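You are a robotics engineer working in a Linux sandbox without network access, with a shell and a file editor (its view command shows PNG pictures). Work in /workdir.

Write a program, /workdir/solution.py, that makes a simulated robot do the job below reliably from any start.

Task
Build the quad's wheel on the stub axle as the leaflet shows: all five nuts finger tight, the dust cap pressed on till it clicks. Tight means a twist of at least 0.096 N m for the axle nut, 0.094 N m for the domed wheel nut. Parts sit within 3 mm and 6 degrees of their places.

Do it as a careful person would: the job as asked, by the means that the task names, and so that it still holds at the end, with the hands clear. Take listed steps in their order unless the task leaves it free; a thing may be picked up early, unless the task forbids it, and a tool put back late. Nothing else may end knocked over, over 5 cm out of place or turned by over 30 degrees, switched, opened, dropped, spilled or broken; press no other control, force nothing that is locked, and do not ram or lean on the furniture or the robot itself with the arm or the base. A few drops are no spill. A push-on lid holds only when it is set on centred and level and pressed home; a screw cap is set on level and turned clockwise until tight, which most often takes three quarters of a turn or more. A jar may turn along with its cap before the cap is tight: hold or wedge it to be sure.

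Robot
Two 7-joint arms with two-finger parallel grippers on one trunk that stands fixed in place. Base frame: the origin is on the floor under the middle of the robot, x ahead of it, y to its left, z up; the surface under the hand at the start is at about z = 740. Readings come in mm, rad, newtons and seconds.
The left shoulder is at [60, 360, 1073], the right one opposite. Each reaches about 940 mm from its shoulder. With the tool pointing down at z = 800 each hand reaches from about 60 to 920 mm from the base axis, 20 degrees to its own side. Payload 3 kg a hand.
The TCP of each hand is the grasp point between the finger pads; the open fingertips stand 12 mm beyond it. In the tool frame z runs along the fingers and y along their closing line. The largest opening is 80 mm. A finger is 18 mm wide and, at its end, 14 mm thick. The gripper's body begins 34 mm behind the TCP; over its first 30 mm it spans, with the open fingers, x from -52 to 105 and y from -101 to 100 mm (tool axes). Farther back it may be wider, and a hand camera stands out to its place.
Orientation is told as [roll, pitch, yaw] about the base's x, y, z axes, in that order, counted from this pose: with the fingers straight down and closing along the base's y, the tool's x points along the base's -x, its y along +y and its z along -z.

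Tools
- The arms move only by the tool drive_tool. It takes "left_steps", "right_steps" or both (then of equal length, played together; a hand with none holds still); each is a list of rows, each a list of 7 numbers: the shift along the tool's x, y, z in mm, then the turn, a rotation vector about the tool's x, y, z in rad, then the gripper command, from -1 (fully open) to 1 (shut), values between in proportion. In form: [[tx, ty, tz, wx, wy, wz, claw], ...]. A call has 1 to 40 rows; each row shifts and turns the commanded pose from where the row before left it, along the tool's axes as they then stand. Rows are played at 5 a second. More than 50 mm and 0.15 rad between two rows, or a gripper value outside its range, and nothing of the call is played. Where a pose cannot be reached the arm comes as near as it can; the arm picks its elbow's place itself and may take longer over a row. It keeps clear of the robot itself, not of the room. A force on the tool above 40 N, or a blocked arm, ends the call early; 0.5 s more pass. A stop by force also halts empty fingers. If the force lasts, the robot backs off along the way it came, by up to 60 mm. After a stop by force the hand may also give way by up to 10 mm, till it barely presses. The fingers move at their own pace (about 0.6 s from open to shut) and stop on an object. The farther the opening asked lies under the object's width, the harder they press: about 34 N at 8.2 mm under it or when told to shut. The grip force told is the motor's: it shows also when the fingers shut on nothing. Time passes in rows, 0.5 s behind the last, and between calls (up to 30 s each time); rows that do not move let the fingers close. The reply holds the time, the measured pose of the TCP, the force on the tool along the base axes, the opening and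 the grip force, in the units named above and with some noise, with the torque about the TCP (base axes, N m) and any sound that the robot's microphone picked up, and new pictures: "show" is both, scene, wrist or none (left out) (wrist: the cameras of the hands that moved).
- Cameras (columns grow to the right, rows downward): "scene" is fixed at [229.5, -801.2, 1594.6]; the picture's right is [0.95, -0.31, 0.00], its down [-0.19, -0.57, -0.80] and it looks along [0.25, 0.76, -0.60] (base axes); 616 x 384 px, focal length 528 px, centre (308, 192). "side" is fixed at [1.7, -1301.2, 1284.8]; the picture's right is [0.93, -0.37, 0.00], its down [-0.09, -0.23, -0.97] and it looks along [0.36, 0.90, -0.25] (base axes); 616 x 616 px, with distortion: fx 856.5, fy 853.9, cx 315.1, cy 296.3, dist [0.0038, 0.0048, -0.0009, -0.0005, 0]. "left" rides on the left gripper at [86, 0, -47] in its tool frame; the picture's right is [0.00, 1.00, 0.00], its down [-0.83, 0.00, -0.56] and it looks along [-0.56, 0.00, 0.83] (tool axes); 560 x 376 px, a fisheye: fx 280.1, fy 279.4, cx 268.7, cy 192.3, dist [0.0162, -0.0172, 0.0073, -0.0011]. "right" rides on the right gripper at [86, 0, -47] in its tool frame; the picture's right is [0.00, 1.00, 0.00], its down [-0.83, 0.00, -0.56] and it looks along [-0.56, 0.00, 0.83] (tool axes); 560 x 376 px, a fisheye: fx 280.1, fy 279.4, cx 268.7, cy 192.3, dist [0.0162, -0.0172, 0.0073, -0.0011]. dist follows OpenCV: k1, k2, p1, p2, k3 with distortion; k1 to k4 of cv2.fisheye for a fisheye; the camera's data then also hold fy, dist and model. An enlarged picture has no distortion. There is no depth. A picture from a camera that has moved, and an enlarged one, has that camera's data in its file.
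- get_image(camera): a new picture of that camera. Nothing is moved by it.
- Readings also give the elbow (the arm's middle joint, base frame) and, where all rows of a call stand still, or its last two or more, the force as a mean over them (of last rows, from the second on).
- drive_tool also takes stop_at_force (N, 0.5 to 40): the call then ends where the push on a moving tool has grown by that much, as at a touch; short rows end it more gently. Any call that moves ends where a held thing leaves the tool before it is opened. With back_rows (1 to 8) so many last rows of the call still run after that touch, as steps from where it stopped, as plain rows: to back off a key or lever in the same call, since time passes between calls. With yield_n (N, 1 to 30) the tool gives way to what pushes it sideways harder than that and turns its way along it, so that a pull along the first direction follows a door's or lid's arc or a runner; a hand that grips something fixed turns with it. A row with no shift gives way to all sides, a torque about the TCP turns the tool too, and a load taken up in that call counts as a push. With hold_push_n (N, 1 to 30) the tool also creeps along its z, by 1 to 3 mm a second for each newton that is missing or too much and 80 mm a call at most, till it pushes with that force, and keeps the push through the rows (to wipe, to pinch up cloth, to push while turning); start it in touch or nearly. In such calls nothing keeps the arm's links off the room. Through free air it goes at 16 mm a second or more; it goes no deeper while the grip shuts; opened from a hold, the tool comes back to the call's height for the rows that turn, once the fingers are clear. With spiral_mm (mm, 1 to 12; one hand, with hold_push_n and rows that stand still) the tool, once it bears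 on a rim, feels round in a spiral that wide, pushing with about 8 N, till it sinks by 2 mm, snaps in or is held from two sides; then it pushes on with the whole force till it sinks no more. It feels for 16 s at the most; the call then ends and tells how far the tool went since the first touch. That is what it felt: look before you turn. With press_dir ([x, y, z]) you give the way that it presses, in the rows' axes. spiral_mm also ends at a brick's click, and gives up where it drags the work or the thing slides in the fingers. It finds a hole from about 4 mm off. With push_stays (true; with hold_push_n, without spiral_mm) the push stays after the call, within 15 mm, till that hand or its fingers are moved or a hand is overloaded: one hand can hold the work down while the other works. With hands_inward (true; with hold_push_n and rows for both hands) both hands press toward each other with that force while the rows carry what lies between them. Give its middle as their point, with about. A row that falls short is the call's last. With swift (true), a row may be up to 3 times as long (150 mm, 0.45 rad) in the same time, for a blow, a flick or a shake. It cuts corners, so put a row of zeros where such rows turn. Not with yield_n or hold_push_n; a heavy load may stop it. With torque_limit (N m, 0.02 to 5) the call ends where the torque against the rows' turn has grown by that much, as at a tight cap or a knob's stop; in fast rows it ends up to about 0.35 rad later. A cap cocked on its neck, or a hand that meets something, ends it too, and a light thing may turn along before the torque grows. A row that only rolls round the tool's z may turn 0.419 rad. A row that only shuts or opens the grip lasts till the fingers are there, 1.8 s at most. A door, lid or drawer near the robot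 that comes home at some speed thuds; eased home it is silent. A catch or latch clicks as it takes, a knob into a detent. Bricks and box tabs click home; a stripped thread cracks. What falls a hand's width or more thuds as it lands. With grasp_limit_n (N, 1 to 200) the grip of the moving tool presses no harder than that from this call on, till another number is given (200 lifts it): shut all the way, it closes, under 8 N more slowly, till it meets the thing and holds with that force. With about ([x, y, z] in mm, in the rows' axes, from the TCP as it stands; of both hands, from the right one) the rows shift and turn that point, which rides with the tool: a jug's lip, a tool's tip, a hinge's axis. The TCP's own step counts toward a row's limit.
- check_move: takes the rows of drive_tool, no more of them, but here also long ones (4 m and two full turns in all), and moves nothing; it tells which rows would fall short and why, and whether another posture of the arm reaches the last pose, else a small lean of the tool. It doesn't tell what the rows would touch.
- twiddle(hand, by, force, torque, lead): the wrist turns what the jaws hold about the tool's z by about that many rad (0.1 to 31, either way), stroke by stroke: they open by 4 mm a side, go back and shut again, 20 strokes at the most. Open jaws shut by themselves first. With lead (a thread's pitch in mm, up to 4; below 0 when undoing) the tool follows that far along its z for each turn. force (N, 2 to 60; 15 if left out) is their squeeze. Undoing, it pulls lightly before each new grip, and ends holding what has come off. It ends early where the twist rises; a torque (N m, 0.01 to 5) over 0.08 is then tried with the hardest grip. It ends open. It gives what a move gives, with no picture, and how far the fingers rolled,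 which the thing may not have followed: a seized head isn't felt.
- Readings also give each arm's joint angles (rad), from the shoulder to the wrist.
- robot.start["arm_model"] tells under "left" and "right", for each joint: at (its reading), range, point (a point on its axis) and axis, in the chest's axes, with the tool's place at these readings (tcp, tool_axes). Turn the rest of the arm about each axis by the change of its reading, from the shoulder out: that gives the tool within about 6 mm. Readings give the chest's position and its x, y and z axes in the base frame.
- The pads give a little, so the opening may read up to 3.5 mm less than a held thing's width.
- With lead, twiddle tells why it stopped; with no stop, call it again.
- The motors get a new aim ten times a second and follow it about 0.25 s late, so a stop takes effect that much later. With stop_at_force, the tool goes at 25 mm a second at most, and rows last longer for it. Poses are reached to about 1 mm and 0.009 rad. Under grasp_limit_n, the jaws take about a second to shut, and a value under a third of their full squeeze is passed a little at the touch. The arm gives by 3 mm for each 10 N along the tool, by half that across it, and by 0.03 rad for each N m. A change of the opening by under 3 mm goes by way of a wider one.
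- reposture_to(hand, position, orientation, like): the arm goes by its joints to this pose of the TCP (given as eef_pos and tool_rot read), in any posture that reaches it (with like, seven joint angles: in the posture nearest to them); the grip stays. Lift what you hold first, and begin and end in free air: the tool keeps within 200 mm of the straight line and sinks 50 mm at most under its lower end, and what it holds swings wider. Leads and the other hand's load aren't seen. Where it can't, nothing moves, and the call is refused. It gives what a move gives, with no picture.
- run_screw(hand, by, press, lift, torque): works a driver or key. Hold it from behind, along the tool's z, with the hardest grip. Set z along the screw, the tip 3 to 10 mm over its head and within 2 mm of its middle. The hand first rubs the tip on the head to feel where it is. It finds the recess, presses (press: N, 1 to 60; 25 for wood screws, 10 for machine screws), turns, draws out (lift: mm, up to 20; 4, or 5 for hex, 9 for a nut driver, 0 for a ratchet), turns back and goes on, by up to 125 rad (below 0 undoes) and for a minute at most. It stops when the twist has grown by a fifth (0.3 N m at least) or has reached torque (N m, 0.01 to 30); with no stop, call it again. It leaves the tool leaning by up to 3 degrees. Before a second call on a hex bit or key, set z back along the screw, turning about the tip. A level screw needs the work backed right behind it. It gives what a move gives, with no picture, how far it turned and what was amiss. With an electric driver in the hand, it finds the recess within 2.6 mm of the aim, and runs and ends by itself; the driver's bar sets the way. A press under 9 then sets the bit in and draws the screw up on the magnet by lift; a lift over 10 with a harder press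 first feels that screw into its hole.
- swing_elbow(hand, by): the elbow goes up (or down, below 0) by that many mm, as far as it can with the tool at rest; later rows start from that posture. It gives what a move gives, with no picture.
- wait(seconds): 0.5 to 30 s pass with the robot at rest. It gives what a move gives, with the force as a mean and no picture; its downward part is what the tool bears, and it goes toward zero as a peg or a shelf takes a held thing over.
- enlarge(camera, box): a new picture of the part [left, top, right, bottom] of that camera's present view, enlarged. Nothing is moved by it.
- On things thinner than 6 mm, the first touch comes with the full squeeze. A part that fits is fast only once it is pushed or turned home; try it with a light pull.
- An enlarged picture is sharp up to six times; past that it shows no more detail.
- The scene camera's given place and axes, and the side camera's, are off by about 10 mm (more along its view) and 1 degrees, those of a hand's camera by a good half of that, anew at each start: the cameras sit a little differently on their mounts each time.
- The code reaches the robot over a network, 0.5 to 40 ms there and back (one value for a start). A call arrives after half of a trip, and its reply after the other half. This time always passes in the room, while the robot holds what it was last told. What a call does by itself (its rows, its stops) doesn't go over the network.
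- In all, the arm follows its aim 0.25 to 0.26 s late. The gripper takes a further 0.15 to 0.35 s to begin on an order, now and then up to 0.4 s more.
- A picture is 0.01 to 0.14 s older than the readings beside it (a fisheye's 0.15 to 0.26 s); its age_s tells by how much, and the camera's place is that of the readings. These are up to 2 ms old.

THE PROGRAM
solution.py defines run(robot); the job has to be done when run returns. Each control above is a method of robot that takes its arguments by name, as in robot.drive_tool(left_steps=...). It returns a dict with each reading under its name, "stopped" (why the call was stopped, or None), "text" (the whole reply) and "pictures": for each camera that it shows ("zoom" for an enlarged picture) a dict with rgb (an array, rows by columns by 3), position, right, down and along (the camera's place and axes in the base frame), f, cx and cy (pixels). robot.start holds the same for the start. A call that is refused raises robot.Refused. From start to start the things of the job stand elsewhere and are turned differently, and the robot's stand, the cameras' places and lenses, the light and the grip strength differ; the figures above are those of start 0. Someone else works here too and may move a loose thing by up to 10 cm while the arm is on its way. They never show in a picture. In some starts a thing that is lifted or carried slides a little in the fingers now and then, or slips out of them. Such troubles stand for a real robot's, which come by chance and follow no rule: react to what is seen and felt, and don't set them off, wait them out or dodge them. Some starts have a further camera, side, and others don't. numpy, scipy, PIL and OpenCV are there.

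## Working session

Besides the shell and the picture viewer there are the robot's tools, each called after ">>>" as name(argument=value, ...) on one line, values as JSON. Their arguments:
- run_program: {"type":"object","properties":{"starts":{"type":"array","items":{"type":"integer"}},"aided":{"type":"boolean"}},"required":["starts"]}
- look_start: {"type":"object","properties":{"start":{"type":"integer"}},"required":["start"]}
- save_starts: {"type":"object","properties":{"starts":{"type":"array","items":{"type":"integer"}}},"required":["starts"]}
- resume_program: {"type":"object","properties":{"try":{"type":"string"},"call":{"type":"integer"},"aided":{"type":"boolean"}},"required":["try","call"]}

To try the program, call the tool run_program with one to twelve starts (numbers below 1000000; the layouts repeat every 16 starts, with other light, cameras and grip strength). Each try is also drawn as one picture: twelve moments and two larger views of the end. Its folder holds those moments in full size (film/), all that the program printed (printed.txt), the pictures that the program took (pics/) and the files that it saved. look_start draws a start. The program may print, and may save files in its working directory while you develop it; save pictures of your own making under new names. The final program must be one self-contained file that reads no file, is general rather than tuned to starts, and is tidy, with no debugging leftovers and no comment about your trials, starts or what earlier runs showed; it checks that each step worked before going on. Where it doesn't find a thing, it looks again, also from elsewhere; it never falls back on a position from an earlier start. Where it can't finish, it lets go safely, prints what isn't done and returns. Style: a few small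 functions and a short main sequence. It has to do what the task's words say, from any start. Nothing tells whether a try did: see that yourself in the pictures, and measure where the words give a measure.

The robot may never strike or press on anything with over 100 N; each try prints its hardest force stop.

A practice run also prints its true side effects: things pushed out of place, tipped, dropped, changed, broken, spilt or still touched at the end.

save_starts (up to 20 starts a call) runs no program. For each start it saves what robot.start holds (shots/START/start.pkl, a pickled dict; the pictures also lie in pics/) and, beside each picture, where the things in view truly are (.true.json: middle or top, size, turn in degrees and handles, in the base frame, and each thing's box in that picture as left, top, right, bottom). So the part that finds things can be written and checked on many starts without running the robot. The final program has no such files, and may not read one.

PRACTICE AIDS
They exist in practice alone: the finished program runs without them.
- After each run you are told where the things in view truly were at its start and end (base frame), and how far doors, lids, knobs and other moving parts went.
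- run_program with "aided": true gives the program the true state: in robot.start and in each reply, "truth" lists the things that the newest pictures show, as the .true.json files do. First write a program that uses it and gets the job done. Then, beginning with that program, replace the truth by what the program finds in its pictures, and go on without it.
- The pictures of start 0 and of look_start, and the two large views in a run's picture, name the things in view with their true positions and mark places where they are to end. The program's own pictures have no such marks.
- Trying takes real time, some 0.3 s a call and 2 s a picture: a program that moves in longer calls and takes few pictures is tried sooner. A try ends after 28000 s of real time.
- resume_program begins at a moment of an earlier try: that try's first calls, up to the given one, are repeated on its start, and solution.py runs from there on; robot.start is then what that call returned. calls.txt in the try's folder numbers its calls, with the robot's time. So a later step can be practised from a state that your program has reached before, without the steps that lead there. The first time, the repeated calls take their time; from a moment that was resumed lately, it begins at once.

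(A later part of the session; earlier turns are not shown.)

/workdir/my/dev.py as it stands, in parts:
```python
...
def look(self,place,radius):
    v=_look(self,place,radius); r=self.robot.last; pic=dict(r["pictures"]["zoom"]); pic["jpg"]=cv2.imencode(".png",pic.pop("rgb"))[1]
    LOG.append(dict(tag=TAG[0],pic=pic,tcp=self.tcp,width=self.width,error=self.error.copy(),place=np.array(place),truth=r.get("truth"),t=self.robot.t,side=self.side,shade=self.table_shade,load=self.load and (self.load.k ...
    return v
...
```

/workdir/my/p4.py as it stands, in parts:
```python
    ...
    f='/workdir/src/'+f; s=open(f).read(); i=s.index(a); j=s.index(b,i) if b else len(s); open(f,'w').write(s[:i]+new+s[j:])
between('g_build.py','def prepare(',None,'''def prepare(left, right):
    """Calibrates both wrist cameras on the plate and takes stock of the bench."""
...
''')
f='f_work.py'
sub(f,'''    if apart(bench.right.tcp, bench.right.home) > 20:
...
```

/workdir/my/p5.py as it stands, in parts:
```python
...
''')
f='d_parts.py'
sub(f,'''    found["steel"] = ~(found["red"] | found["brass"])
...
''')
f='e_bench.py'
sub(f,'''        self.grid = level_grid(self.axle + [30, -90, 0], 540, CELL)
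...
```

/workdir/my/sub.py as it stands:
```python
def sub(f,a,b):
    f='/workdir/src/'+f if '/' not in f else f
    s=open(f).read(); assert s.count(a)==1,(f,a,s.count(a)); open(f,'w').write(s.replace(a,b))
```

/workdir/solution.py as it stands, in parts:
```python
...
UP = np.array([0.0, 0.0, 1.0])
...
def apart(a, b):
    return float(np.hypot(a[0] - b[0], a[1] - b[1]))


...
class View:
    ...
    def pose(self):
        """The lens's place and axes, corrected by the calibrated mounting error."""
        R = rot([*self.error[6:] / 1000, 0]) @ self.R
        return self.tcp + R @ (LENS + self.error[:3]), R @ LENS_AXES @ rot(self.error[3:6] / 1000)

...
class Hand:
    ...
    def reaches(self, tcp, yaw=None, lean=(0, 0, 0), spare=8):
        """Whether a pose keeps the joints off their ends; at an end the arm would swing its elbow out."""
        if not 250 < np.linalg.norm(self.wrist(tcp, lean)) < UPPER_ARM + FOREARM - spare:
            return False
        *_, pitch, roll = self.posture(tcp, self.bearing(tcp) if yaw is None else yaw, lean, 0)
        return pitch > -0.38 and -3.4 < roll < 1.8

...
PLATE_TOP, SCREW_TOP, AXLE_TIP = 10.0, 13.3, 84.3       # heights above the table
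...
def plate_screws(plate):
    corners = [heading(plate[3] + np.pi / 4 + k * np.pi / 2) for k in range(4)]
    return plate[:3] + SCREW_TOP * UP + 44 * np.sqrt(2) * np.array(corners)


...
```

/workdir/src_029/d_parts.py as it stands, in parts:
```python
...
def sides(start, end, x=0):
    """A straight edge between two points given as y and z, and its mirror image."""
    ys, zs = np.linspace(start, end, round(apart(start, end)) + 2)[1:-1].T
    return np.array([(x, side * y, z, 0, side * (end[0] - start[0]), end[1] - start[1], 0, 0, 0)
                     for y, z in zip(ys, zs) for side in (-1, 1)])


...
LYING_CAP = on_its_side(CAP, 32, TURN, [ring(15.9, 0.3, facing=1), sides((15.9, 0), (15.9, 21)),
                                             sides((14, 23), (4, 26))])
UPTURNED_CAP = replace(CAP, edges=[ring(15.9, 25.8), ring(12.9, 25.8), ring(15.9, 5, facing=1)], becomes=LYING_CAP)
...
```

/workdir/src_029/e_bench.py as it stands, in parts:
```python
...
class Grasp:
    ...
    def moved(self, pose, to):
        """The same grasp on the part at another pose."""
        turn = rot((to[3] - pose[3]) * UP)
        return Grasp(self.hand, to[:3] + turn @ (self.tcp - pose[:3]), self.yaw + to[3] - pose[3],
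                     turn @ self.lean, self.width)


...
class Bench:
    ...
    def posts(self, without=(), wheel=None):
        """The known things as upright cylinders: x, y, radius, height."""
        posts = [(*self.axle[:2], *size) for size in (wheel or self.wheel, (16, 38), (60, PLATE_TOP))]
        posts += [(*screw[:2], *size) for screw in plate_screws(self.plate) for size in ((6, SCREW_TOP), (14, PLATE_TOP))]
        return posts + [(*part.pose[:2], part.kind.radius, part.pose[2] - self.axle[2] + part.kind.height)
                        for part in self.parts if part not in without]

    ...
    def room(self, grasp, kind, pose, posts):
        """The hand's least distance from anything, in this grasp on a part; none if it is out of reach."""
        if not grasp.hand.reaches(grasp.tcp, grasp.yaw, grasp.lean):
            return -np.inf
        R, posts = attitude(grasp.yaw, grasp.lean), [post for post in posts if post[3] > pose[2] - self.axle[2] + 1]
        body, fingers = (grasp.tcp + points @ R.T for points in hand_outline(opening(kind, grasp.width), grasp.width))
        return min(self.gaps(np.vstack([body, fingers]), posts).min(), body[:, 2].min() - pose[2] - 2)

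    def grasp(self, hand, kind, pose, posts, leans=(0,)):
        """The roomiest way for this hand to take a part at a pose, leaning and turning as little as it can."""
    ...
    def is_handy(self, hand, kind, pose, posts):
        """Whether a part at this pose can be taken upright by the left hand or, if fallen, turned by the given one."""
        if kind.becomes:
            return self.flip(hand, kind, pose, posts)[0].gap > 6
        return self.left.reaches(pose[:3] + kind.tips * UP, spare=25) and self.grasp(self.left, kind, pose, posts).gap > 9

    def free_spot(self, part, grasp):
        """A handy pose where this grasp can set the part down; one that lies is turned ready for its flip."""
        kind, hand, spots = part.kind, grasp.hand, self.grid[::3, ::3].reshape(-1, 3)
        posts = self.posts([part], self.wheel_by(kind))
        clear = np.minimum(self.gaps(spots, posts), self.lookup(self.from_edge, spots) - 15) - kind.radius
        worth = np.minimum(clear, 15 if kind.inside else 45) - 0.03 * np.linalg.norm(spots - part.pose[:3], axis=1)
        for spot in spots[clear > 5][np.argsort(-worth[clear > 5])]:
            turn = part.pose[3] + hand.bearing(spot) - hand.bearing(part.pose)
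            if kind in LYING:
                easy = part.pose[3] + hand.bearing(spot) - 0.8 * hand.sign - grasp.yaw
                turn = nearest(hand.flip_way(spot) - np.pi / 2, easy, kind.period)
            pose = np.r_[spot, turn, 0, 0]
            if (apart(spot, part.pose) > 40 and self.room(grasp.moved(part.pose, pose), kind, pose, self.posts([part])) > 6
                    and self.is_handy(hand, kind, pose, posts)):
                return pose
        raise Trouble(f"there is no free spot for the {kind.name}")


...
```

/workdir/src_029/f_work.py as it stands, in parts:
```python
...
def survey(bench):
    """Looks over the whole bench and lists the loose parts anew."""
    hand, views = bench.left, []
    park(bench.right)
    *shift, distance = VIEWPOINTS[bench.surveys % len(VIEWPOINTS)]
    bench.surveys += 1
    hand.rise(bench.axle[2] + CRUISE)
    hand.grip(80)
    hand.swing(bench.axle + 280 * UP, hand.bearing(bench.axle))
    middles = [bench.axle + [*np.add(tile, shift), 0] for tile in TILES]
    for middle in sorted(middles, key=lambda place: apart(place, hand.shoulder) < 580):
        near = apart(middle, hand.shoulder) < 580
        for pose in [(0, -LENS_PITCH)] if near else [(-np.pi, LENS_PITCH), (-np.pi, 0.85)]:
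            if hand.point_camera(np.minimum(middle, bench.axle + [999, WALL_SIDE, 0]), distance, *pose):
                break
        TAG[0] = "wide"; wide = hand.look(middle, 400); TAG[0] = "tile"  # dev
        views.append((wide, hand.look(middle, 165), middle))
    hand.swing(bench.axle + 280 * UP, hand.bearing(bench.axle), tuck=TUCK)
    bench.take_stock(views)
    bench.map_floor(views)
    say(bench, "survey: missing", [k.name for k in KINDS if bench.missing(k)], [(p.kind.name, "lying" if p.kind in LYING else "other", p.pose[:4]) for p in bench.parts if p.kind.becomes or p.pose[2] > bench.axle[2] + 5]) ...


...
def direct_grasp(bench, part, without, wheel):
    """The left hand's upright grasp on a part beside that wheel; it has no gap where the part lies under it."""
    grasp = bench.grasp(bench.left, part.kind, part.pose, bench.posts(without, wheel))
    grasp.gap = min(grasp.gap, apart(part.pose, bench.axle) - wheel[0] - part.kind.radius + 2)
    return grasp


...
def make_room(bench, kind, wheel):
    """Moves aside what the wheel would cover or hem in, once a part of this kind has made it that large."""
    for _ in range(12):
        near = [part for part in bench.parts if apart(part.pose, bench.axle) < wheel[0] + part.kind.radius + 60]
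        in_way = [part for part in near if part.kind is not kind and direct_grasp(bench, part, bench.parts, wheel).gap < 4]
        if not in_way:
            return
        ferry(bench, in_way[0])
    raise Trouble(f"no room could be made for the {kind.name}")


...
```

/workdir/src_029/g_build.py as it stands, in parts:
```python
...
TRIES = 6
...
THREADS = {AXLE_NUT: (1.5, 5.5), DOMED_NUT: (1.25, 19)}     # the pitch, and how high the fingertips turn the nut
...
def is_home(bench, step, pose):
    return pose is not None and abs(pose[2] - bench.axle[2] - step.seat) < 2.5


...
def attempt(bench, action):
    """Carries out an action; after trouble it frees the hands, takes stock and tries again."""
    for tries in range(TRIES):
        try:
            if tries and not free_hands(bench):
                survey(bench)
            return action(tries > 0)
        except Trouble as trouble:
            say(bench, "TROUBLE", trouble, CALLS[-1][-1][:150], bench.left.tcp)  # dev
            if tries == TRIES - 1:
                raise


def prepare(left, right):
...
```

```bash
cd /workdir; grep -H "slipped\|has slid\|no longer" runs/*/notes.txt | cut -c1-260; for r in runs/*/notes.txt; do n=$(grep -c "hover" $r); echo -n "$(dirname $r | cut -d/ -f2):$n "; done
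```

```text
runs/022_start8/notes.txt:133 TROUBLE the brass collar slipped out of the fingers heard: thud
runs/024_start1/notes.txt:148 TROUBLE the brass collar slipped out of the fingers stopped in row 3 (left hand): the held thing left the tool; the commanded pose is now the measured one [536.  245.4 857.8]
runs/025_start1/notes.txt:458 TROUBLE the wheel hub slipped out of the fingers stopped in row 4 (left hand): the held thing left the tool; the commanded pose is now the measured one [611.1 -84.3 893. ]
runs/025_start1/notes.txt:635 TROUBLE the axle nut has slid in the fingers  [537.6 245.5 862.9]
runs/025_start3/notes.txt:348 TROUBLE the lower rim half is no longer where it was seen  [829.1  75.1 803.7]
runs/025_start3/notes.txt:472 TROUBLE the domed nut slipped out of the fingers  [ 360.2  420.4 1090. ]
runs/025_start3/notes.txt:553 TROUBLE the wheel hub is no longer where it was seen  [ 359.9  419.9 1089.7]
runs/027_start4/notes.txt:289 TROUBLE the dust cap is no longer where it was seen
runs/028_start27/notes.txt:501 TROUBLE the domed nut is no longer where it was seen  [731.4 357.3 814.2]
runs/028_start27/notes.txt:563 TROUBLE the domed nut is no longer where it was seen  [731.3 357.8 816.1]
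runs/028_start27/notes.txt:628 TROUBLE the domed nut is no longer where it was seen  [730.7 357.3 814.1]
runs/028_start27/notes.txt:692 TROUBLE the domed nut is no longer where it was seen  [733.5 356.6 814.8]
runs/028_start27/notes.txt:754 TROUBLE the domed nut is no longer where it was seen  [733.4 356.  815.8]
runs/028_start27/notes.txt:817 TROUBLE the domed nut is no longer where it was seen  [732.6 357.8 814.9]
runs/028_start29/notes.txt:459 TROUBLE the axle nut slipped out of the fingers  [621.8 320.6 863.4]
runs/028_start29/notes.txt:835 TROUBLE the domed nut slipped out of the fingers heard: thud [ 360.2  420.1 1090. ]
018_start0:12 019_start0:0 020_start0:0 021_start0:5 022_start13:0 022_start2:10 022_start3:0 022_start8:6 023_start13:0 023_start2:0 023_start3:0 023_start8:0 024_start1:1 024_start12:1 024_start6:1 024_start9:2 025_start1:20 025_start12:18 025_start3:18 025_start8:6 026_start0:0 026_start14:0 026_start6:0 026_start9:0 027_start10:3 027_start4:4 027_start5:2 027_start7:2 028_start18:17 028_start23:14 028_start27:14 028_start29:23 029_start15:10 029_start39:13 029_start43:4 029_start45:10 
```

```bash
cd /workdir; cat > my/e30.py <<'EOF'
from sub import sub
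sub('e_bench.py','''        posts += [(*screw[:2], *size) for screw in plate_screws(self.plate) for size in ((6, SCREW_TOP), (14, PLATE_TOP))]
''','''        for screw in plate_screws(self.plate):
            posts += [(*screw[:2], 6, SCREW_TOP), (*screw[:2], 14, PLATE_TOP)]
''')
sub('e_bench.py','''        return self.left.reaches(pose[:3] + kind.tips * UP, spare=25) and self.grasp(self.left, kind, pose, posts).gap > 9
''','''        return (self.left.reaches(pose[:3] + kind.tips * UP, spare=25)
                and self.grasp(self.left, kind, pose, posts).gap > 9)
''')
sub('e_bench.py','''            if (apart(spot, part.pose) > 40 and self.room(grasp.moved(part.pose, pose), kind, pose, self.posts([part])) > 6
                    and self.is_handy(hand, kind, pose, posts)):
''','''            fits = self.room(grasp.moved(part.pose, pose), kind, pose, self.posts([part])) > 6
            if fits and apart(spot, part.pose) > 40 and self.is_handy(hand, kind, pose, posts):
''')
sub('f_work.py','''        near = [part for part in bench.parts if apart(part.pose, bench.axle) < wheel[0] + part.kind.radius + 60]
        in_way = [part for part in near if part.kind is not kind and direct_grasp(bench, part, bench.parts, wheel).gap < 4]
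''','''        in_way = [part for part in bench.parts
                  if part.kind is not kind and apart(part.pose, bench.axle) < wheel[0] + part.kind.radius + 60
                  and direct_grasp(bench, part, bench.parts, wheel).gap < 4]
''')
sub('f_work.py','''        TAG[0] = "wide"; wide = hand.look(middle, 400); TAG[0] = "tile"  # dev
        views.append((wide, hand.look(middle, 165), middle))
''','''        TAG[0] = "survey"  # dev
        views.append((hand.look(middle, 400), hand.look(middle, 165), middle))
''')
sub('/workdir/my/dev.py','LOG.append(dict(tag=TAG[0],','LOG.append(dict(tag=TAG[0] if TAG[0]!="survey" else "wide" if radius==400 else "tile",')
sub('g_build.py','''            if tries == TRIES - 1:
                raise
''','''            if tries == TRIES - 1:
                raise
            print(f"Trying again: {trouble}.")
''')
sub('g_build.py','''    return pose is not None and abs(pose[2] - bench.axle[2] - step.seat) < 2.5
''','''    return pose is not None and abs(pose[2] - bench.axle[2] - step.seat) < (1.5 if step.kind in THREADS else 2.5)
''')
sub('d_parts.py','''                                             sides((14, 23), (4, 26))])''','''                                        sides((14, 23), (4, 26))])''')
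EOF
cd my; python3 e30.py; cd ..; cat > mkfinal.sh <<'EOF'
cd /workdir; cat src/*.py | grep -v "# dev$" > solution.py; python3 -c "import solution"; awk 'length>120{print "LONG", NR}' solution.py; wc -l solution.py
EOF
sh mkfinal.sh; grep -n "NOTES\|TAG\|say(\|DBG\|CALLS" solution.py; sh mk.sh; tail -5 solution.py | cut -c1-100
```

```text
1330 solution.py
    robot=_Spy(robot)
    try: _run(robot)
    finally: dump(); print("t",robot.t)
def truth_held(bench,kind,pose):
    return [(t["centre"][:2],t["foot_top_z"][0]-740,t["tilt"]) for t in bench.left.robot.truth if ap
```

>>> run_program(starts=[55,59,31,36], aided=true)

```text
start 55: the program ran to its end; ended at 803 s after 464 calls; force stops 0; side effects: none; picture: runs/030_start55/film.png
truly, at the start (base frame, mm): brass collar middle [498.0, 347.0, 744.0], turned 54.0 degrees; distance tube middle [557.0, 470.0, 750.0], turned -35.0 degrees; wheel bearing middle [569.0, 323.0, 745.0], turned 112.0 degrees; wheel bearing middle [500.0, 164.0, 745.0], turned -173.0 degrees; wheel hub middle [688.0, -77.0, 766.0], turned -91.0 degrees; red rim half middle [786.0, 77.0, 751.0], turned -93.0 degrees; red rim half middle [618.0, 90.0, 751.0], turned -101.0 degrees; knobbly tyre middle [727.0, 445.0, 769.0], turned 89.0 degrees; axle nut middle [782.0, 173.0, 745.0], turned -2.0 degrees; domed wheel nut middle [600.0, -99.0, 754.0], turned -138.0 degrees; domed wheel nut middle [519.0, 66.0, 754.0], turned -176.0 degrees; domed wheel nut middle [790.0, 217.0, 754.0], turned -29.0 degrees; domed wheel nut middle [845.0, -123.0, 754.0], turned -115.0 degrees; black dust cap middle [595.0, -47.0, 753.0], turned 112.0 degrees; copper-wound armature middle [748.0, -187.0, 809.0], turned -90.0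 degrees; brass brush holder middle [571.0, -162.0, 747.0], turned 5.0 degrees
truly, at the end (base frame, mm): brass collar middle [688.0, 245.0, 764.0], turned 39.0 degrees; distance tube middle [688.0, 245.0, 788.0], turned -56.0 degrees; wheel bearing middle [569.0, 323.0, 745.0], turned 112.0 degrees; wheel bearing middle [688.0, 245.0, 773.0], turned -160.0 degrees; wheel hub middle [695.0, 156.0, 772.0], turned -79.0 degrees; red rim half middle [786.0, 77.0, 751.0], turned -93.0 degrees; red rim half middle [618.0, 90.0, 751.0], turned -101.0 degrees; knobbly tyre middle [727.0, 445.0, 769.0], turned 89.0 degrees; axle nut middle [782.0, 173.0, 745.0], turned -2.0 degrees; domed wheel nut middle [600.0, -99.0, 754.0], turned -138.0 degrees; domed wheel nut middle [519.0, 66.0, 754.0], turned -176.0 degrees; domed wheel nut middle [790.0, 217.0, 754.0], turned -29.0 degrees; domed wheel nut middle [845.0, -123.0, 754.0], turned -115.0 degrees; black dust cap middle [595.0, -47.0, 753.0], turned 112.0 degrees; motor bearing middle [508.0, -397.0, 745.0], turned -90.0 degrees; motor bearing middle [508.0, -332.0, 745.0], turned -90.0 degrees
Trying again: the distance tube is no longer where it was seen.
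Trying again: the wheel hub slipped out of the fingers.
Trying again: no wheel hub was found.
Trying again: no wheel hub was found.
Trying again: no wheel hub was found.
Trying again: no wheel hub was found.
Stopped: no wheel hub was found. Not fitted: wheel hub, wheel bearing, axle nut, lower rim half, tyre, upper rim half, domed nut, domed nut, domed nut, domed nut, dust cap.
t 802.6

start 59: the program ran to its end; ended at 1192 s after 761 calls; force stops 1, the hardest at 40 N; side effects: none; picture: runs/030_start59/film.png
truly, at the start (base frame, mm): brass collar middle [842.0, 232.0, 744.0], turned -56.0 degrees; distance tube middle [831.0, 176.0, 750.0], turned 110.0 degrees; wheel bearing middle [572.0, -5.0, 745.0], turned 128.0 degrees; wheel bearing middle [584.0, 247.0, 745.0], turned 151.0 degrees; wheel hub middle [684.0, -63.0, 766.0], turned 130.0 degrees; red rim half middle [831.0, 50.0, 751.0], turned -100.0 degrees; red rim half middle [637.0, 126.0, 751.0], turned -177.0 degrees; knobbly tyre middle [739.0, 500.0, 769.0], turned -93.0 degrees; axle nut middle [528.0, 295.0, 745.0], turned -120.0 degrees; domed wheel nut middle [539.0, -105.0, 754.0], turned -65.0 degrees; domed wheel nut middle [731.0, 358.0, 754.0], turned -132.0 degrees; domed wheel nut middle [578.0, -119.0, 754.0], turned 33.0 degrees; domed wheel nut middle [791.0, -114.0, 754.0], turned -122.0 degrees; black dust cap middle [527.0, 136.0, 753.0], turned -22.0 degrees; brass brush holder middle [561.0, -162.0, 747.0], turned -10.0 degrees; brass brush holder middle [561.0, -217.0, 747.0], turned 10.0 degrees
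truly, at the end (base frame, mm): brass collar middle [738.0, 245.0, 764.0], turned -56.0 degrees; distance tube middle [738.0, 245.0, 788.0], turned 115.0 degrees; wheel bearing middle [738.0, 245.0, 773.0], turned 157.0 degrees; wheel bearing middle [738.0, 245.0, 803.0], turned 136.0 degrees; wheel hub middle [738.0, 245.0, 794.0], turned 137.0 degrees; red rim half middle [739.0, 245.0, 812.0], turned -52.0 degrees; red rim half middle [637.0, 126.0, 751.0], turned -177.0 degrees; knobbly tyre middle [739.0, 500.0, 769.0], turned -93.0 degrees; axle nut middle [738.0, 245.0, 813.0], turned 6.0 degrees; domed wheel nut middle [539.0, -105.0, 754.0], turned -65.0 degrees; domed wheel nut middle [598.0, 362.0, 754.0], turned -134.0 degrees; domed wheel nut middle [578.0, -119.0, 754.0], turned 33.0 degrees; domed wheel nut middle [791.0, -114.0, 754.0], turned -122.0 degrees; black dust cap middle [527.0, 136.0, 753.0], turned -22.0 degrees; motor bearing middle [558.0, -397.0, 745.0], turned -90.0 degrees; motor bearing middle [558.0, -332.0, 745.0], turned -90.0 degrees
Trying again: the wheel bearing has slid in the fingers.
Trying again: the wheel bearing has slid in the fingers.
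Trying again: the lower rim half is not on its seat.
Trying again: the fingers met something on their way to the lower rim half.
Trying again: the fingers met something on their way to the lower rim half.
Trying again: the fingers met something on their way to the lower rim half.
Trying again: the fingers met something on their way to the lower rim half.
Stopped: the fingers met something on their way to the lower rim half. Not fitted: lower rim half, tyre, upper rim half, domed nut, domed nut, domed nut, domed nut, dust cap.
t 1191.6

start 31: the program ran to its end; ended at 1440 s after 981 calls; force stops 0; side effects: none; picture: runs/030_start31/film.png
truly, at the start (base frame, mm): brass collar middle [587.0, 379.0, 744.0], turned 67.0 degrees; distance tube middle [660.0, 260.0, 750.0], turned -22.0 degrees; wheel bearing middle [593.0, 209.0, 745.0], turned -93.0 degrees; wheel bearing middle [716.0, -17.0, 745.0], turned -136.0 degrees; wheel hub middle [815.0, -76.0, 766.0], turned -149.0 degrees; red rim half middle [843.0, 65.0, 751.0], turned -90.0 degrees; red rim half middle [700.0, 99.0, 751.0], turned -94.0 degrees; knobbly tyre middle [767.0, 440.0, 769.0], turned 77.0 degrees; axle nut middle [595.0, 56.0, 745.0], turned 119.0 degrees; domed wheel nut middle [563.0, 167.0, 754.0], turned 123.0 degrees; domed wheel nut middle [536.0, 98.0, 754.0], turned -96.0 degrees; domed wheel nut middle [877.0, 205.0, 754.0], turned -65.0 degrees; domed wheel nut middle [592.0, 0.0, 754.0], turned -107.0 degrees; black dust cap middle [636.0, -62.0, 753.0], turned 14.0 degrees; copper-wound armature middle [798.0, -187.0, 809.0], turned -90.0 degrees; brass brush holder middle [621.0, -162.0, 747.0], turned 5.0 degrees
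truly, at the end (base frame, mm): brass collar middle [738.0, 245.0, 764.0], turned 50.0 degrees; distance tube middle [738.0, 245.0, 788.0], turned -43.0 degrees; wheel bearing middle [738.0, 245.0, 803.0], turned -78.0 degrees; wheel bearing middle [738.0, 245.0, 773.0], turned -144.0 degrees; wheel hub middle [739.0, 245.0, 794.0], turned -169.0 degrees; red rim half middle [738.0, 246.0, 794.0], turned -80.0 degrees; red rim half middle [738.0, 246.0, 817.0], turned -170.0 degrees; knobbly tyre middle [737.0, 245.0, 805.0], turned 10.0 degrees; axle nut middle [738.0, 245.0, 813.0], turned -117.0 degrees; domed wheel nut middle [757.0, 273.0, 822.0], turned 151.0 degrees; domed wheel nut middle [711.0, 263.0, 822.0], turned 24.0 degrees; domed wheel nut middle [721.0, 218.0, 822.0], turned 30.0 degrees; domed wheel nut middle [766.0, 227.0, 822.0], turned 17.0 degrees; black dust cap middle [739.0, 245.0, 821.0], turned 81.0 degrees; motor bearing middle [558.0, -397.0, 745.0], turned -90.0 degrees; motor bearing middle [558.0, -332.0, 745.0], turned -90.0 degrees
t 1439.7

start 36: the program ran to its end; ended at 1478 s after 986 calls; force stops 0; side effects: none; picture: runs/030_start36/film.png
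truly, at the start (base frame, mm): brass collar middle [571.0, 337.0, 744.0], turned -123.0 degrees; distance tube middle [486.0, 206.0, 750.0], turned -50.0 degrees; wheel bearing middle [758.0, 272.0, 745.0], turned 59.0 degrees; wheel bearing middle [813.0, 190.0, 745.0], turned -13.0 degrees; wheel hub middle [779.0, -123.0, 766.0], turned 21.0 degrees; red rim half middle [774.0, 44.0, 751.0], turned -90.0 degrees; red rim half middle [564.0, 53.0, 751.0], turned -86.0 degrees; knobbly tyre middle [737.0, 424.0, 769.0], turned -91.0 degrees; axle nut middle [532.0, 275.0, 745.0], turned -145.0 degrees; domed wheel nut middle [502.0, -96.0, 754.0], turned -29.0 degrees; domed wheel nut middle [490.0, -56.0, 754.0], turned 137.0 degrees; domed wheel nut middle [583.0, 215.0, 754.0], turned -3.0 degrees; domed wheel nut middle [560.0, -41.0, 754.0], turned 83.0 degrees; black dust cap middle [589.0, 259.0, 753.0], turned 103.0 degrees; brass brush holder middle [571.0, -212.0, 747.0], turned 5.0 degrees; brass brush holder middle [511.0, -211.0, 747.0], turned -10.0 degrees
truly, at the end (base frame, mm): brass collar middle [688.0, 195.0, 764.0], turned -131.0 degrees; distance tube middle [688.0, 195.0, 788.0], turned -75.0 degrees; wheel bearing middle [688.0, 195.0, 803.0], turned -15.0 degrees; wheel bearing middle [688.0, 195.0, 773.0], turned -41.0 degrees; wheel hub middle [688.0, 195.0, 794.0], turned 15.0 degrees; red rim half middle [688.0, 196.0, 794.0], turned -74.0 degrees; red rim half middle [688.0, 195.0, 817.0], turned -76.0 degrees; knobbly tyre middle [688.0, 195.0, 805.0], turned -156.0 degrees; axle nut middle [688.0, 195.0, 814.0], turned 1.0 degrees; domed wheel nut middle [705.0, 224.0, 822.0], turned 90.0 degrees; domed wheel nut middle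 [717.0, 179.0, 822.0], turned -101.0 degrees; domed wheel nut middle [672.0, 166.0, 822.0], turned 87.0 degrees; domed wheel nut middle [660.0, 211.0, 822.0], turned -154.0 degrees; black dust cap middle [688.0, 195.0, 821.0], turned 66.0 degrees; motor bearing middle [508.0, -382.0, 745.0], turned -90.0 degrees; motor bearing middle [508.0, -447.0, 745.0], turned -90.0 degrees
Trying again: the brass collar is no longer where it was seen.
Trying again: the fingers met something on their way to the domed nut.
Trying again: the dust cap has slid in the fingers.
t 1477.6
```

```bash
cd /workdir; cat my/nt.sh; cut -c1-230 runs/030_start55/notes.txt | grep -v "^CAL\|tw "
```

```text
grep -v "  peck\|  stroke\|^CAL\|^TOUCH\|  hub \|twists" runs/$1/notes.txt | sed -e 's/  */ /g' -e 's/stopped in row [0-9]* (left hand)://' -e 's/; the commanded pose[a-z A-Z,'"'"']*//' | cut -c1-${2:-150}
TOUCH 740.00 [ 0.  -0.3 -0.2]
110 survey: missing [] []
147 hover brass collar  left [498.09 347.18 740.  ] [ 0.23 -0.64  0.  ] 0.97 lean 0.00
161 held brass collar [-0.2  -0.23 -0.  ] 0.0 0.86 w 21.1 [687.28 245.42 105.1 ] [([687.0, 245.0], 105.0, 0)]
170 sunk [ 0.03 -0.55 -1.3 ] [-0.3 -0.4  0.2]
177 inspect brass collar [ 0.68  0.06 -0.98] 0.8 True [('s collar', [688.0, 245.0], 20.0, 39.0, 0)]
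184 hover wheel bearing  left [499.67 163.92 740.  ] [-0.07  0.24  0.  ] 0.90 lean 0.00
199 held wheel bearing [ 0.15 -0.13  0.  ] 0.0 0.75 w 30.7 [687.27 245.48 105.1 ] [([688.0, 245.0], 105.0, 0)]
207   peck [ 0.91 -1.01  9.2 ] [-0.3  0.7 -0.2]
211 sunk [-0.4   0.14 -2.1 ] [ 1.1 -0.3  0.5]
217 inspect wheel bearing [-0.02  0.27 -0.84] 0.81 True [('s collar', [688.0, 245.0], 20.0, 39.0, 0), (' bearing', [688.0, 245.0], 28.0, -160.0, 0)]
226 hover distance tube  left [557.11 470.35 740.  ] [0. 0. 0.] 0.00 lean 0.00
228 hover distance tube  left [557.11 470.35 740.  ] [0. 0. 0.] 0.00 lean 0.00
229 TROUBLE the distance tube is no longer where it was seen  [555.8 471.8 934.6]
260 survey: missing [] []
293 hover distance tube  left [476.08 462.61 740.  ] [-0.   -0.13  0.  ] 0.97 lean 0.01
310 held distance tube [-0.11 -0.26 -0.  ] 0.0 0.67 w 17.0 [688.29 246.29 105.3 ] [([688.0, 246.0], 105.0, 0)]
318   peck [ 0.9 -0.5 10.6] [ 1.3 -0.1 -0.2]
322 sunk [-0.02  0.11 -0.9 ] [ 1.9 -0.8  0. ]
328 inspect distance tube [ 0.11  0.18 -0.93] 0.76 True [('nce tube', [688.0, 245.0], 38.0, -56.0, 0), (' bearing', [688.0, 245.0], 28.0, -160.0, 0)]
336 hover wheel hub  left [688.33 -76.81 740.  ] [ 0.17  0.4  -0.01] 0.75 lean 0.00
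350 TROUBLE the wheel hub slipped out of the fingers stopped in row 9 (left hand): the held thing left the tool; the commanded pose is now the measured one [688.9 145.9 895.4]
386 survey: missing ['wheel hub'] []
416   hub [ 0.18 -0.15 27.98] 21 0.23
422   hub [-0.32  0.02 29.41] 83 0.39
422 inspect wheel hub [-0.46 -0.65  6.17] 0.4 True [('nce tube', [688.0, 245.0], 38.0, -56.0, 0), (' bearing', [688.0, 245.0], 28.0, -160.0, 0)]
422 TROUBLE no wheel hub was found  [749.7 252.7 889.9]
476 survey: missing ['wheel hub'] []
509   hub [-0.07 -0.26 27.61] 21 0.23
514   hub [ 0.21  0.4  28.91] 75 0.37
514 TROUBLE no wheel hub was found  [748.  248.5 888.1]
548 survey: missing ['wheel hub'] []
582   hub [-0.57  0.05 28.84] 18 0.22
588   hub [-0.92  0.53 28.97] 64 0.39
588 inspect wheel hub [-0.2  -0.49  6.75] 0.38 True [('nce tube', [688.0, 245.0], 38.0, -56.0, 0), (' bearing', [688.0, 245.0], 28.0, -160.0, 0)]
588 TROUBLE no wheel hub was found  [748.6 247.1 887.6]
639 survey: missing ['wheel hub'] []
673   hub [-0.09  0.31 27.81] 22 0.23
678   hub [-0.64  0.11 27.31] 73 0.39
678 inspect wheel hub [ 0.72 -0.7  -1.29] 0.39 True [('nce tube', [688.0, 245.0], 38.0, -56.0, 0), (' bearing', [688.0, 245.0], 28.0, -160.0, 0)]
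678 TROUBLE no wheel hub was found  [746.4 251.1 889.4]
736 survey: missing ['wheel hub'] []
770   hub [ 0.02  0.29 27.04] 26 0.22
775   hub [ 0.4  -0.84 28.34] 73 0.39
775 inspect wheel hub [-0.11 -0.72  0.94] 0.38 True [('nce tube', [688.0, 245.0], 38.0, -56.0, 0), (' bearing', [688.0, 245.0], 28.0, -160.0, 0)]
775 TROUBLE no wheel hub was found  [748.9 249.5 890.3]
```

View /workdir/runs/030_start55/film.png

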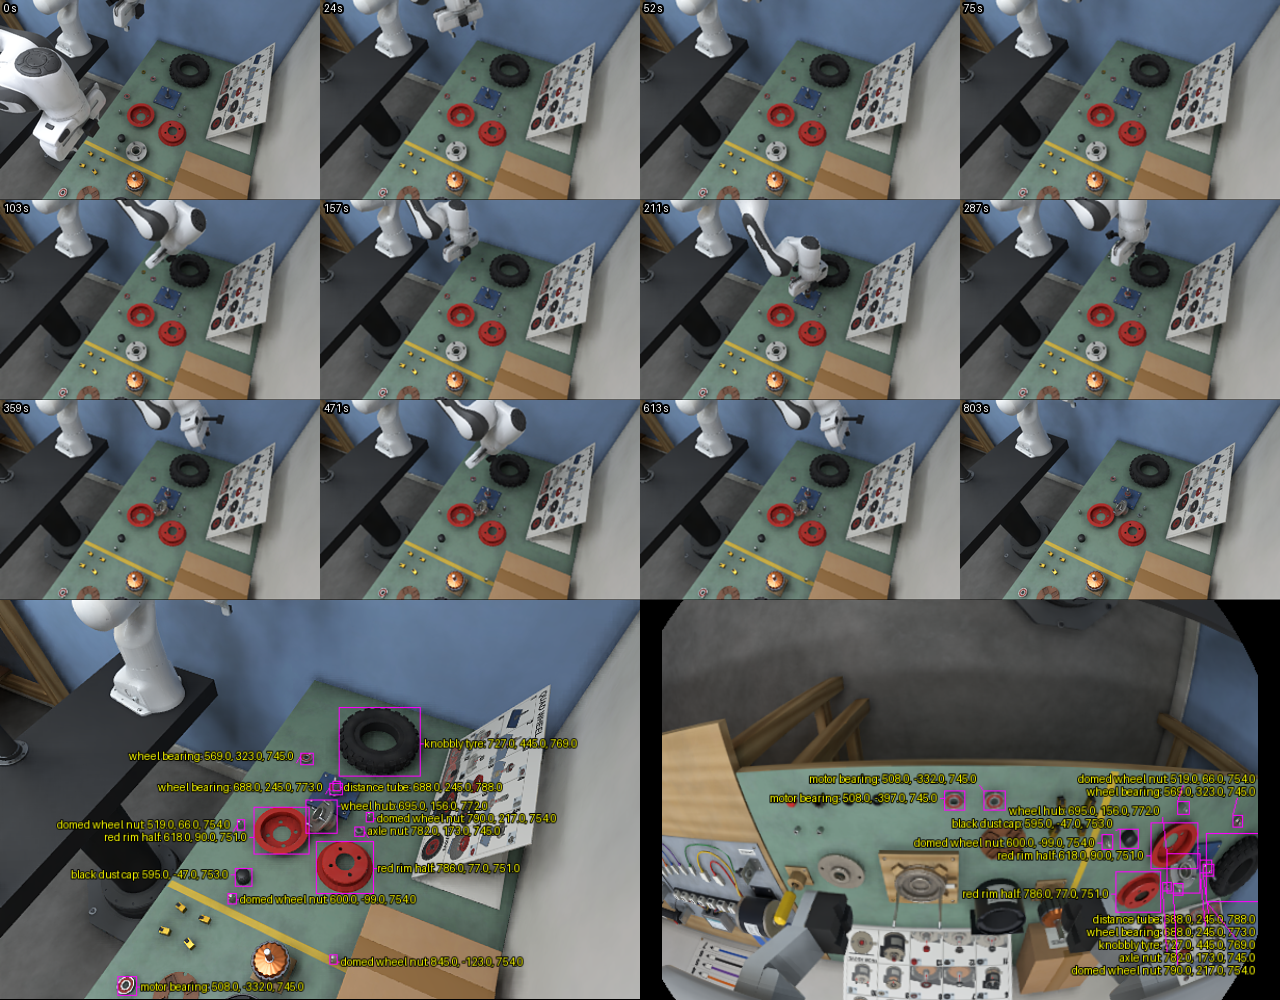

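```bash
cd /workdir; cut -c1-200 runs/030_start59/notes.txt | grep -v "^CAL\|tw "
```

```text
TOUCH 739.90 [ 0.3 -0.6  0.5]
101 survey: missing [] []
101 ferry brass collar [841.72 232.5 ] to [623.93 307.79] gap 13.3
137 hover brass collar  left [841.73 232.2  739.9 ] [ 0.01 -0.3   0.  ] 0.96 lean 0.10
166 hover brass collar  left [623.27 308.16 739.9 ] [-0.66  0.37  0.  ] 0.99 lean 0.00
177 held brass collar [ 0.27 -0.16  0.  ] 0.0 0.83 w 20.6 [737.85 244.82 104.4 ] [([738.0, 245.0], 105.0, 1)]
186   peck [0.66 0.41 8.8 ] [-0.3 -0.3 -0.6]
188   peck [-0.44 -0.39  8.2 ] [-0.2  1.2  0.3]
191 sunk [-0.21  0.83 -1.6 ] [ 0.2  0.6 -0.5]
198 inspect brass collar [ 0.03 -0.22 -0.39] 0.85 True [('s collar', [738.0, 245.0], 20.0, -56.0, 0)]
205 hover wheel bearing  left [571.97  -4.79 739.9 ] [-0.48  1.13  0.  ] 0.93 lean 0.00
217 held wheel bearing [ 1.13 -0.01 -0.  ] 0.0 0.32 w 30.2 [737.38 244.74 105.1 ] [([738.0, 245.0], 102.0, 0)]
217 TROUBLE the wheel bearing has slid in the fingers  [737.6 244.6 862.3]
241 hover wheel bearing  left [571.52  -4.77 739.9 ] [-0.44  0.02  0.  ] 0.93 lean 0.00
255 held wheel bearing [ 1.74 -0.08 -0.  ] 0.0 0.36 w 29.6 [738.08 245.51 105.1 ] [([738.0, 245.0], 102.0, 0)]
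255 TROUBLE the wheel bearing has slid in the fingers  [738.2 245.5 861.6]
278 hover wheel bearing  left [571.27  -5.21 739.9 ] [-0.25 -0.45  0.  ] 0.91 lean 0.01
292 held wheel bearing [-0.16 -0.22 -0.  ] 0.0 0.84 w 29.9 [738.07 244.04 105.  ] [([739.0, 244.0], 105.0, 0)]
300   peck [ 0.35 -0.19  8.9 ] [ 0.8  0.2 -0.1]
302   peck [-0.25 -0.29  8.8 ] [-0.8  0.  -1. ]
306 sunk [-0.52  0.41 -0.8 ] [ 0.6  0.1 -0.3]
312 inspect wheel bearing [ 0.29  0.05 -1.37] 0.77 True [('s collar', [738.0, 245.0], 20.0, -56.0, 0), (' bearing', [738.0, 245.0], 28.0, 156.0, 0)]
312 ferry distance tube [831.48 174.84] to [758.93 136.79] gap 20.0
320 hover distance tube  left [830.89 175.59 739.9 ] [-0.59  0.75  0.  ] 0.94 lean 0.10
349 hover distance tube  left [758.86 136.88 739.9 ] [-0.07  0.09  0.  ] 0.95 lean 0.00
366 held distance tube [-0.24 -0.34  0.  ] 0.0 0.65 w 17.0 [738.43 245.78 104.5 ] [([739.0, 245.0], 105.0, 0)]
374   peck [-0.17 -0.12 10.7 ] [-0.2 -0.3 -0.2]
376   peck [ 0.23  0.58 10.8 ] [ 0.1 -0.7  0.6]
380 sunk [-0.8   0.09 -1.3 ] [ 0.6 -0.6 -0.6]
387 inspect distance tube [ 0.14  0.59 -1.05] 0.83 True [('nce tube', [738.0, 245.0], 38.0, 114.0, 0), (' bearing', [738.0, 245.0], 28.0, 156.0, 0)]
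396 hover wheel hub  left [682.53 -63.34 739.9 ] [-0.9   0.44 -0.02] 0.84 lean 0.00
409 held wheel hub [ 0.53 -0.14  0.  ] -0.0 0.75 w 40.5 [738.01 245.45 105.3 ] [([739.0, 245.0], 105.0, 1)]
424   peck [0.25 0.53 8.6 ] [ 0.1  0.2 -3.1]
428 sunk [-0.52 -0.24  0.  ] [ 0.9  0.3 -1.5]
440   hub [ 0.71 -0.24 27.13] 0 0.63
440 inspect wheel hub [-0.01 -0.01 -0.92] 0.86 True [(' bearing', [738.0, 245.0], 28.0, 157.0, 0), ('heel hub', [739.0, 245.0], 28.0, 135.0, 0)]
448 hover wheel bearing  left [583.39 246.99 739.9 ] [-0.27  0.35  0.  ] 0.95 lean 0.00
460 held wheel bearing [ 0.2  -0.07  0.  ] 0.0 0.81 w 29.9 [738.5 243.9 105.2] [([739.0, 243.0], 105.0, 0)]
467 sunk [-0.61 -0.28  0.  ] [ 0.4 -0.3  0.4]
480   hub [ 0.59 -0.3  27.17] 90 0.66
480 inspect wheel bearing [-0.55  0.42 -1.31] 0.62 True [(' bearing', [738.0, 245.0], 58.0, 136.0, 0), ('heel hub', [739.0, 245.0], 28.0, 135.0, 0)]
488 hover axle nut  left [527.52 294.34 739.9 ] [0.1  0.25 0.02] 0.96 lean 0.01
505 held axle nut [ 0.87 -0.14  0.  ] -0.0 0.97 w 16.3 [739.31 243.96 104.2 ] [([739.0, 244.0], 104.0, 0)]
510 sunk [-0.16  0.59  0.  ] [-0.4  1.4  0.2]
514 first 8.0 -5.24 [-0.3  2.8  2.3] 
524   stroke [ 0.67 -0.09] tips 82.0 81.4 80.2 way 6.8 -5.23 15.8 0.01 [ 0.8  3.4 -0.4] False
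536   stroke [0.07 0.41] tips 80.8 80.9 79.8 way 5.5 -5.23 15.9 0.01 [ 0.4 -0.2 -2.6] False
546   stroke [ 0.47 -0.09] tips 79.5 79.9 78.5 way 4.2 -5.25 15.8 0.0 [4.2 0.9 0.6] False
557   stroke [0.17 0.11] tips 78.2 78.5 77.3 way 3.0 -5.23 16.2 -0.04 [ 2.   0.1 -4.6] False
570   stroke [0.57 0.01] tips 77.0 77.2 76.0 way 1.8 -5.24 15.9 -0.01 [ 0.9  0.6 -1. ] False
587   stroke [-0.13  0.31] tips 75.8 75.9 74.5 way 0.5 -5.24 16.0 -0.02 [-0.6  1.1  0.1] False
594   stroke [-0.73 -0.39] tips 74.7 74.9 74.5 way 0.3 -0.93 15.9 -0.06 [-1.6 -0.3  0.7] True
   twists [np.float64(0.17), np.float64(0.16), np.float64(0.41)] w 16.3 z 74.6 F [-0.3 -0.2 -0.3]
608   hub [ 0.01  0.21 26.71] 3 0.62
608 inspect axle nut [-0.18  0.19 -0.89] 0.98 True [('heel hub', [738.0, 245.0], 28.0, 138.0, 0), ('axle nut', [738.0, 245.0], 68.0, 6.0, 0)]
608 ferry domed nut [731.46 357.65] to [596.93 361.79] gap 11.0
622 hover domed nut  left [731.19 357.8  739.9 ] [-0.26  0.14  0.02] 0.81 lean 0.11
640 ferry lower rim half [831.21  49.68] to [776.93  73.79] gap 30.7
653 hover lower rim half  left [830.68  49.32 739.9 ] [-0.53 -0.36  0.02] 0.99 lean 0.30
691 hover lower rim half  left [776.75  73.32 739.9 ] [-0.18 -0.47  0.07] 0.96 lean 0.00
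708 held lower rim half [ 0.07 -0.29  0.  ] -0.02 0.92 w 16.2 [738.72 245.41 103.  ] [([739.0, 246.0], 103.0, 180)]
716 sunk [-0.42 -0.59  0.2 ] [-1.2  0.2  2.2]
722   hub [ 0.37 -0.01 26.74] 87 0.45
722 inspect lower rim half [ 0.09  0.25 -1.39] 0.34 True [('rim half', [739.0, 245.0], 61.0, -52.0, 180), ('axle nut', [738.0, 245.0], 68.0, 6.0, 0)]
728   hub [ 0.11 -0.22 26.75] 82 0.51
728 inspect lower rim half [ 0.12  0.71 17.31] 0.97 True [('rim half', [739.0, 245.0], 61.0, -52.0, 180), ('axle nut', [738.0, 245.0], 68.0, 6.0, 0)]
728 TROUBLE the lower rim half is not on its seat  [786.6 280.9 889.1]
776 survey: missing ['lower rim half'] []
796   hub [ 0.03  0.2  27.09] 83 0.45
796 inspect lower rim half [ 0.34  0.33 -1.11] 0.34 True [('rim half', [739.0, 245.0], 61.0, -52.0, 180), ('axle nut', [738.0, 245.0], 68.0, 6.0, 0)]
803   hub [ 0.15 -0.49 26.95] 80 0.5
803 inspect lower rim half [ 0.22  1.21 17.54] 0.96 True [('rim half', [739.0, 245.0], 61.0, -52.0, 180), ('axle nut', [738.0, 245.0], 68.0, 6.0, 0)]
829 TROUBLE the fingers met something on their way to the lower rim half stops so far: 1, the hardest at 40 N | stopped in row 4 (left hand): the force on the tool passed its limit at 40 N (the readin
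865 survey: missing ['lower rim half'] []
886   hub [ 0.39 -0.04 26.63] 83 0.44
886 inspect lower rim half [ 0.18  0.29 -1.71] 0.37 True [('rim half', [739.0, 245.0], 61.0, -52.0, 180), ('axle nut', [738.0, 245.0], 68.0, 6.0, 0)]
893   hub [ 0.08 -0.31 26.65] 81 0.5
893 inspect lower rim half [ 0.21  1.17 17.14] 0.95 True [('rim half', [739.0, 245.0], 61.0, -52.0, 180), ('axle nut', [738.0, 245.0], 68.0, 6.0, 0)]
918 TROUBLE the fingers met something on their way to the lower rim half stops so far: 1, the hardest at 40 N | stopped in row 4 (left hand): the force on the tool changed by as much as was asked; the
956 survey: missing ['lower rim half'] []
977   hub [ 0.23  0.06 27.12] 83 0.44
977 inspect lower rim half [ 0.11  0.25 -0.7 ] 0.34 True [('rim half', [739.0, 245.0], 61.0, -52.0, 180), ('axle nut', [738.0, 245.0], 68.0, 6.0, 0)]
984   hub [-0.37 -0.3  27.42] 81 0.5
984 inspect lower rim half [ 0.9   1.06 16.95] 0.95 True [('rim half', [739.0, 245.0], 61.0, -52.0, 180), ('axle nut', [738.0, 245.0], 68.0, 6.0, 0)]
1009 TROUBLE the fingers met something on their way to the lower rim half stops so far: 1, the hardest at 40 N | stopped in row 4 (left hand): the force on the tool changed by as much as was asked; th
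1046 survey: missing ['lower rim half'] []
1067   hub [-0.11  0.02 27.48] 83 0.46
1067 inspect lower rim half [ 0.48  0.37 -0.99] 0.34 True [('rim half', [739.0, 245.0], 61.0, -52.0, 180), ('axle nut', [738.0, 245.0], 68.0, 6.0, 0)]
1073   hub [-0.83 -0.17 28.34] 81 0.5
1073 inspect lower rim half [ 1.15  0.99 17.67] 0.93 True [('rim half', [739.0, 245.0], 61.0, -52.0, 180), ('axle nut', [738.0, 245.0], 68.0, 6.0, 0)]
1098 TROUBLE the fingers met something on their way to the lower rim half stops so far: 1, the hardest at 40 N | stopped in row 4 (left hand): the force on the tool changed by as much as was asked; th
1135 survey: missing ['lower rim half'] []
1155   hub [ 0.05 -0.06 27.01] 83 0.44
1155 inspect lower rim half [ 0.26  0.44 -1.36] 0.32 True [('rim half', [739.0, 245.0], 61.0, -52.0, 180), ('axle nut', [738.0, 245.0], 68.0, 6.0, 0)]
1162   hub [ 0.39 -0.2  26.75] 1 0.49
1162 inspect lower rim half [ 0.07  0.89 17.51] 0.95 True [('rim half', [739.0, 245.0], 61.0, -52.0, 180), ('axle nut', [738.0, 245.0], 68.0, 6.0, 0)]
1186 TROUBLE the fingers met something on their way to the lower rim half stops so far: 1, the hardest at 40 N | stopped in row 4 (left hand): the force on the tool changed by as much as was asked; th
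```

```bash
cd /workdir; cat my/ld.py; cat my/mont.py; cat my/a2.py; cat my/ov.py; cat my/cc.py
```

```text
import sys,pickle,cv2,numpy as np,importlib.util,glob
sys.path.insert(0,'/workdir/my')
from mont import mont
np.set_printoptions(precision=2,suppress=True,linewidth=170)
class S: pass
ns={'__name__':'ld'}
for f in sorted(glob.glob('/workdir/src/*.py')): exec(compile(open(f).read(),f,'exec'),ns)
globals().update({k:v for k,v in ns.items() if not k.startswith('__')})
def load(run):
    out=[]
    for e in pickle.load(open(glob.glob(f'/workdir/runs/{run}/log.pkl')[0],'rb')):
        h=S(); h.tcp=e['tcp']; h.width=e['width']; h.error=e['error']; h.table_shade=None; p=dict(e['pic']); p['rgb']=cv2.imdecode(p['jpg'],1)
        v=View(p,h); v.tag=e['tag']; v.place=e['place']; v.truth=e['truth']; v.t=e['t']; v.side=e['side']; out.append(v)
    for side,tag in (('left','cal'),('right','calR')):
        c=[v for v in out if v.side==side][1 if side=='left' else 0:][:6]
        if c:
            sh=table_shade(c)
            for v in out:
                if v.side==side: v.table_shade=sh
    return out
def bgr(im,g=1.3): return np.clip(im[...,::-1]*g,0,255).astype(np.uint8)
import sys, cv2, numpy as np
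def mont(files, out, cols=3, scale=1.0, labels=None):
    ims=[cv2.imread(f) if isinstance(f,str) else f for f in files]
    h=max(i.shape[0] for i in ims); w=max(i.shape[1] for i in ims)
    rows=(len(ims)+cols-1)//cols
    M=np.zeros((rows*h,cols*w,3),np.uint8)
    for k,i in enumerate(ims):
        r,c=divmod(k,cols); M[r*h:r*h+i.shape[0],c*w:c*w+i.shape[1]]=i
        lab = labels[k] if labels else (files[k].split('/')[-1][:-4] if isinstance(files[k],str) else str(k))
        cv2.putText(M,str(lab),(c*w+4,r*h+16),0,0.55,(0,255,255),1,cv2.LINE_AA)
    if scale!=1: M=cv2.resize(M,None,fx=scale,fy=scale,interpolation=cv2.INTER_AREA)
    cv2.imwrite(out,M)
if __name__=='__main__':
    mont(sys.argv[4:], sys.argv[1], int(sys.argv[2]), float(sys.argv[3]))
from ld import *
import re
def axle_of(run):
    L=[l for l in open(f'/workdir/runs/{run}/notes.txt') if l.startswith('CAL left')][-1]
    return np.array([float(x) for x in re.findall(r'-?\d+\.?\d*',L.split('[')[1].split(']')[0])][8:12])
def surveys(run):
    V=load(run); W=[v for v in V if v.tag=='wide']; T=[V[V.index(w)+1] for w in W]
    return [[(w,t,t.place) for w,t in zip(W[i:i+8],T[i:i+8])] for i in range(0,len(T)-7,8)]
def truths(views):
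    out=[]
    for w,t,_ in views:
        for x in (w.truth or [])+(t.truth or []):
            if not any(x['name']==y['name'] and np.linalg.norm(np.subtract(x['centre'],y['centre']))<2.5 for y in out): out.append(x)
    return out
if __name__=='__main__':
  for run in sys.argv[1:]:
    A=axle_of(run); prev=None
    for i,views in enumerate(surveys(run)):
        T=truths(views)
        if prev: print(run,i,[(x['name'].split()[-1] if 'nut' not in x['name'] else x['name'][:5],(np.array(x['centre'])-A[:3]).round().astype(int).tolist(),x['tilt']) for x in T if not any(x['name']==y['name'] and np.linalg.norm(np.subtract(x['centre'],y['centre']))<1.5 for y in prev) and 'leaf' not in x['name']])
        prev=T
from ld import *
def overlay(v,kind,pose,reach=0.3,size=420,half=None):
    im=bgr(v.rgb).copy(); E=showing(v,np.vstack(kind.edges),pose); P,T,_=placed(E,pose)
    span=max(1.5,round(reach*v.f/np.linalg.norm(pose[:3]-v.pose()[0])))
    px,n,ok=nearby_edges(v,P,T,span); q=v.project(P)
    c=v.project(pose[:3]+kind.height/2*UP); h=int((half or kind.radius+10)*v.f/np.linalg.norm(pose[:3]-v.pose()[0])); s=size/(2*h)
    M=np.array([[s,0,size/2-s*c[0]],[0,s,size/2-s*c[1]]]); im=cv2.warpAffine(im,M,(size,size),flags=cv2.INTER_CUBIC)
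    for p,o in zip(q,ok): cv2.circle(im,tuple(np.round((p-c)*s+size/2).astype(int).tolist()),1,(0,255,0) if o else (0,0,255),-1)
    return im
import pickle,sys,numpy as np
np.set_printoptions(precision=1,suppress=True,linewidth=200)
C=pickle.load(open(f'/workdir/runs/{sys.argv[1]}/calls.pkl','rb')); t0,t1=float(sys.argv[2]),float(sys.argv[3]); st=int(sys.argv[4]) if len(sys.argv)>4 else 1
for i,(k,a,tag,r,ex) in enumerate(C):
    if t0<=r.get('t',-1)<=t1 and i%st==0:
        side='right' if 'right_steps' in a or a.get('hand')=='right' else 'left'
        s=a.get(side+'_steps'); o={x:y for x,y in a.items() if 'steps' not in x}
        print(f"{r['t']:.1f}",side[0],(s[0],s[1][:6],round(s[1][6]/s[0],2)) if s else k,o or '',np.array(r[side+'_eef_pos'])-[0,0,752],np.round(r[side+'_tool_rot'],2).tolist(),'w',r[side+'_width'],'g',r[side+'_gripper_force'],'F',r[side+'_ft_force'],'T',r[side+'_wrist_torque'][2],ex[:110])
```

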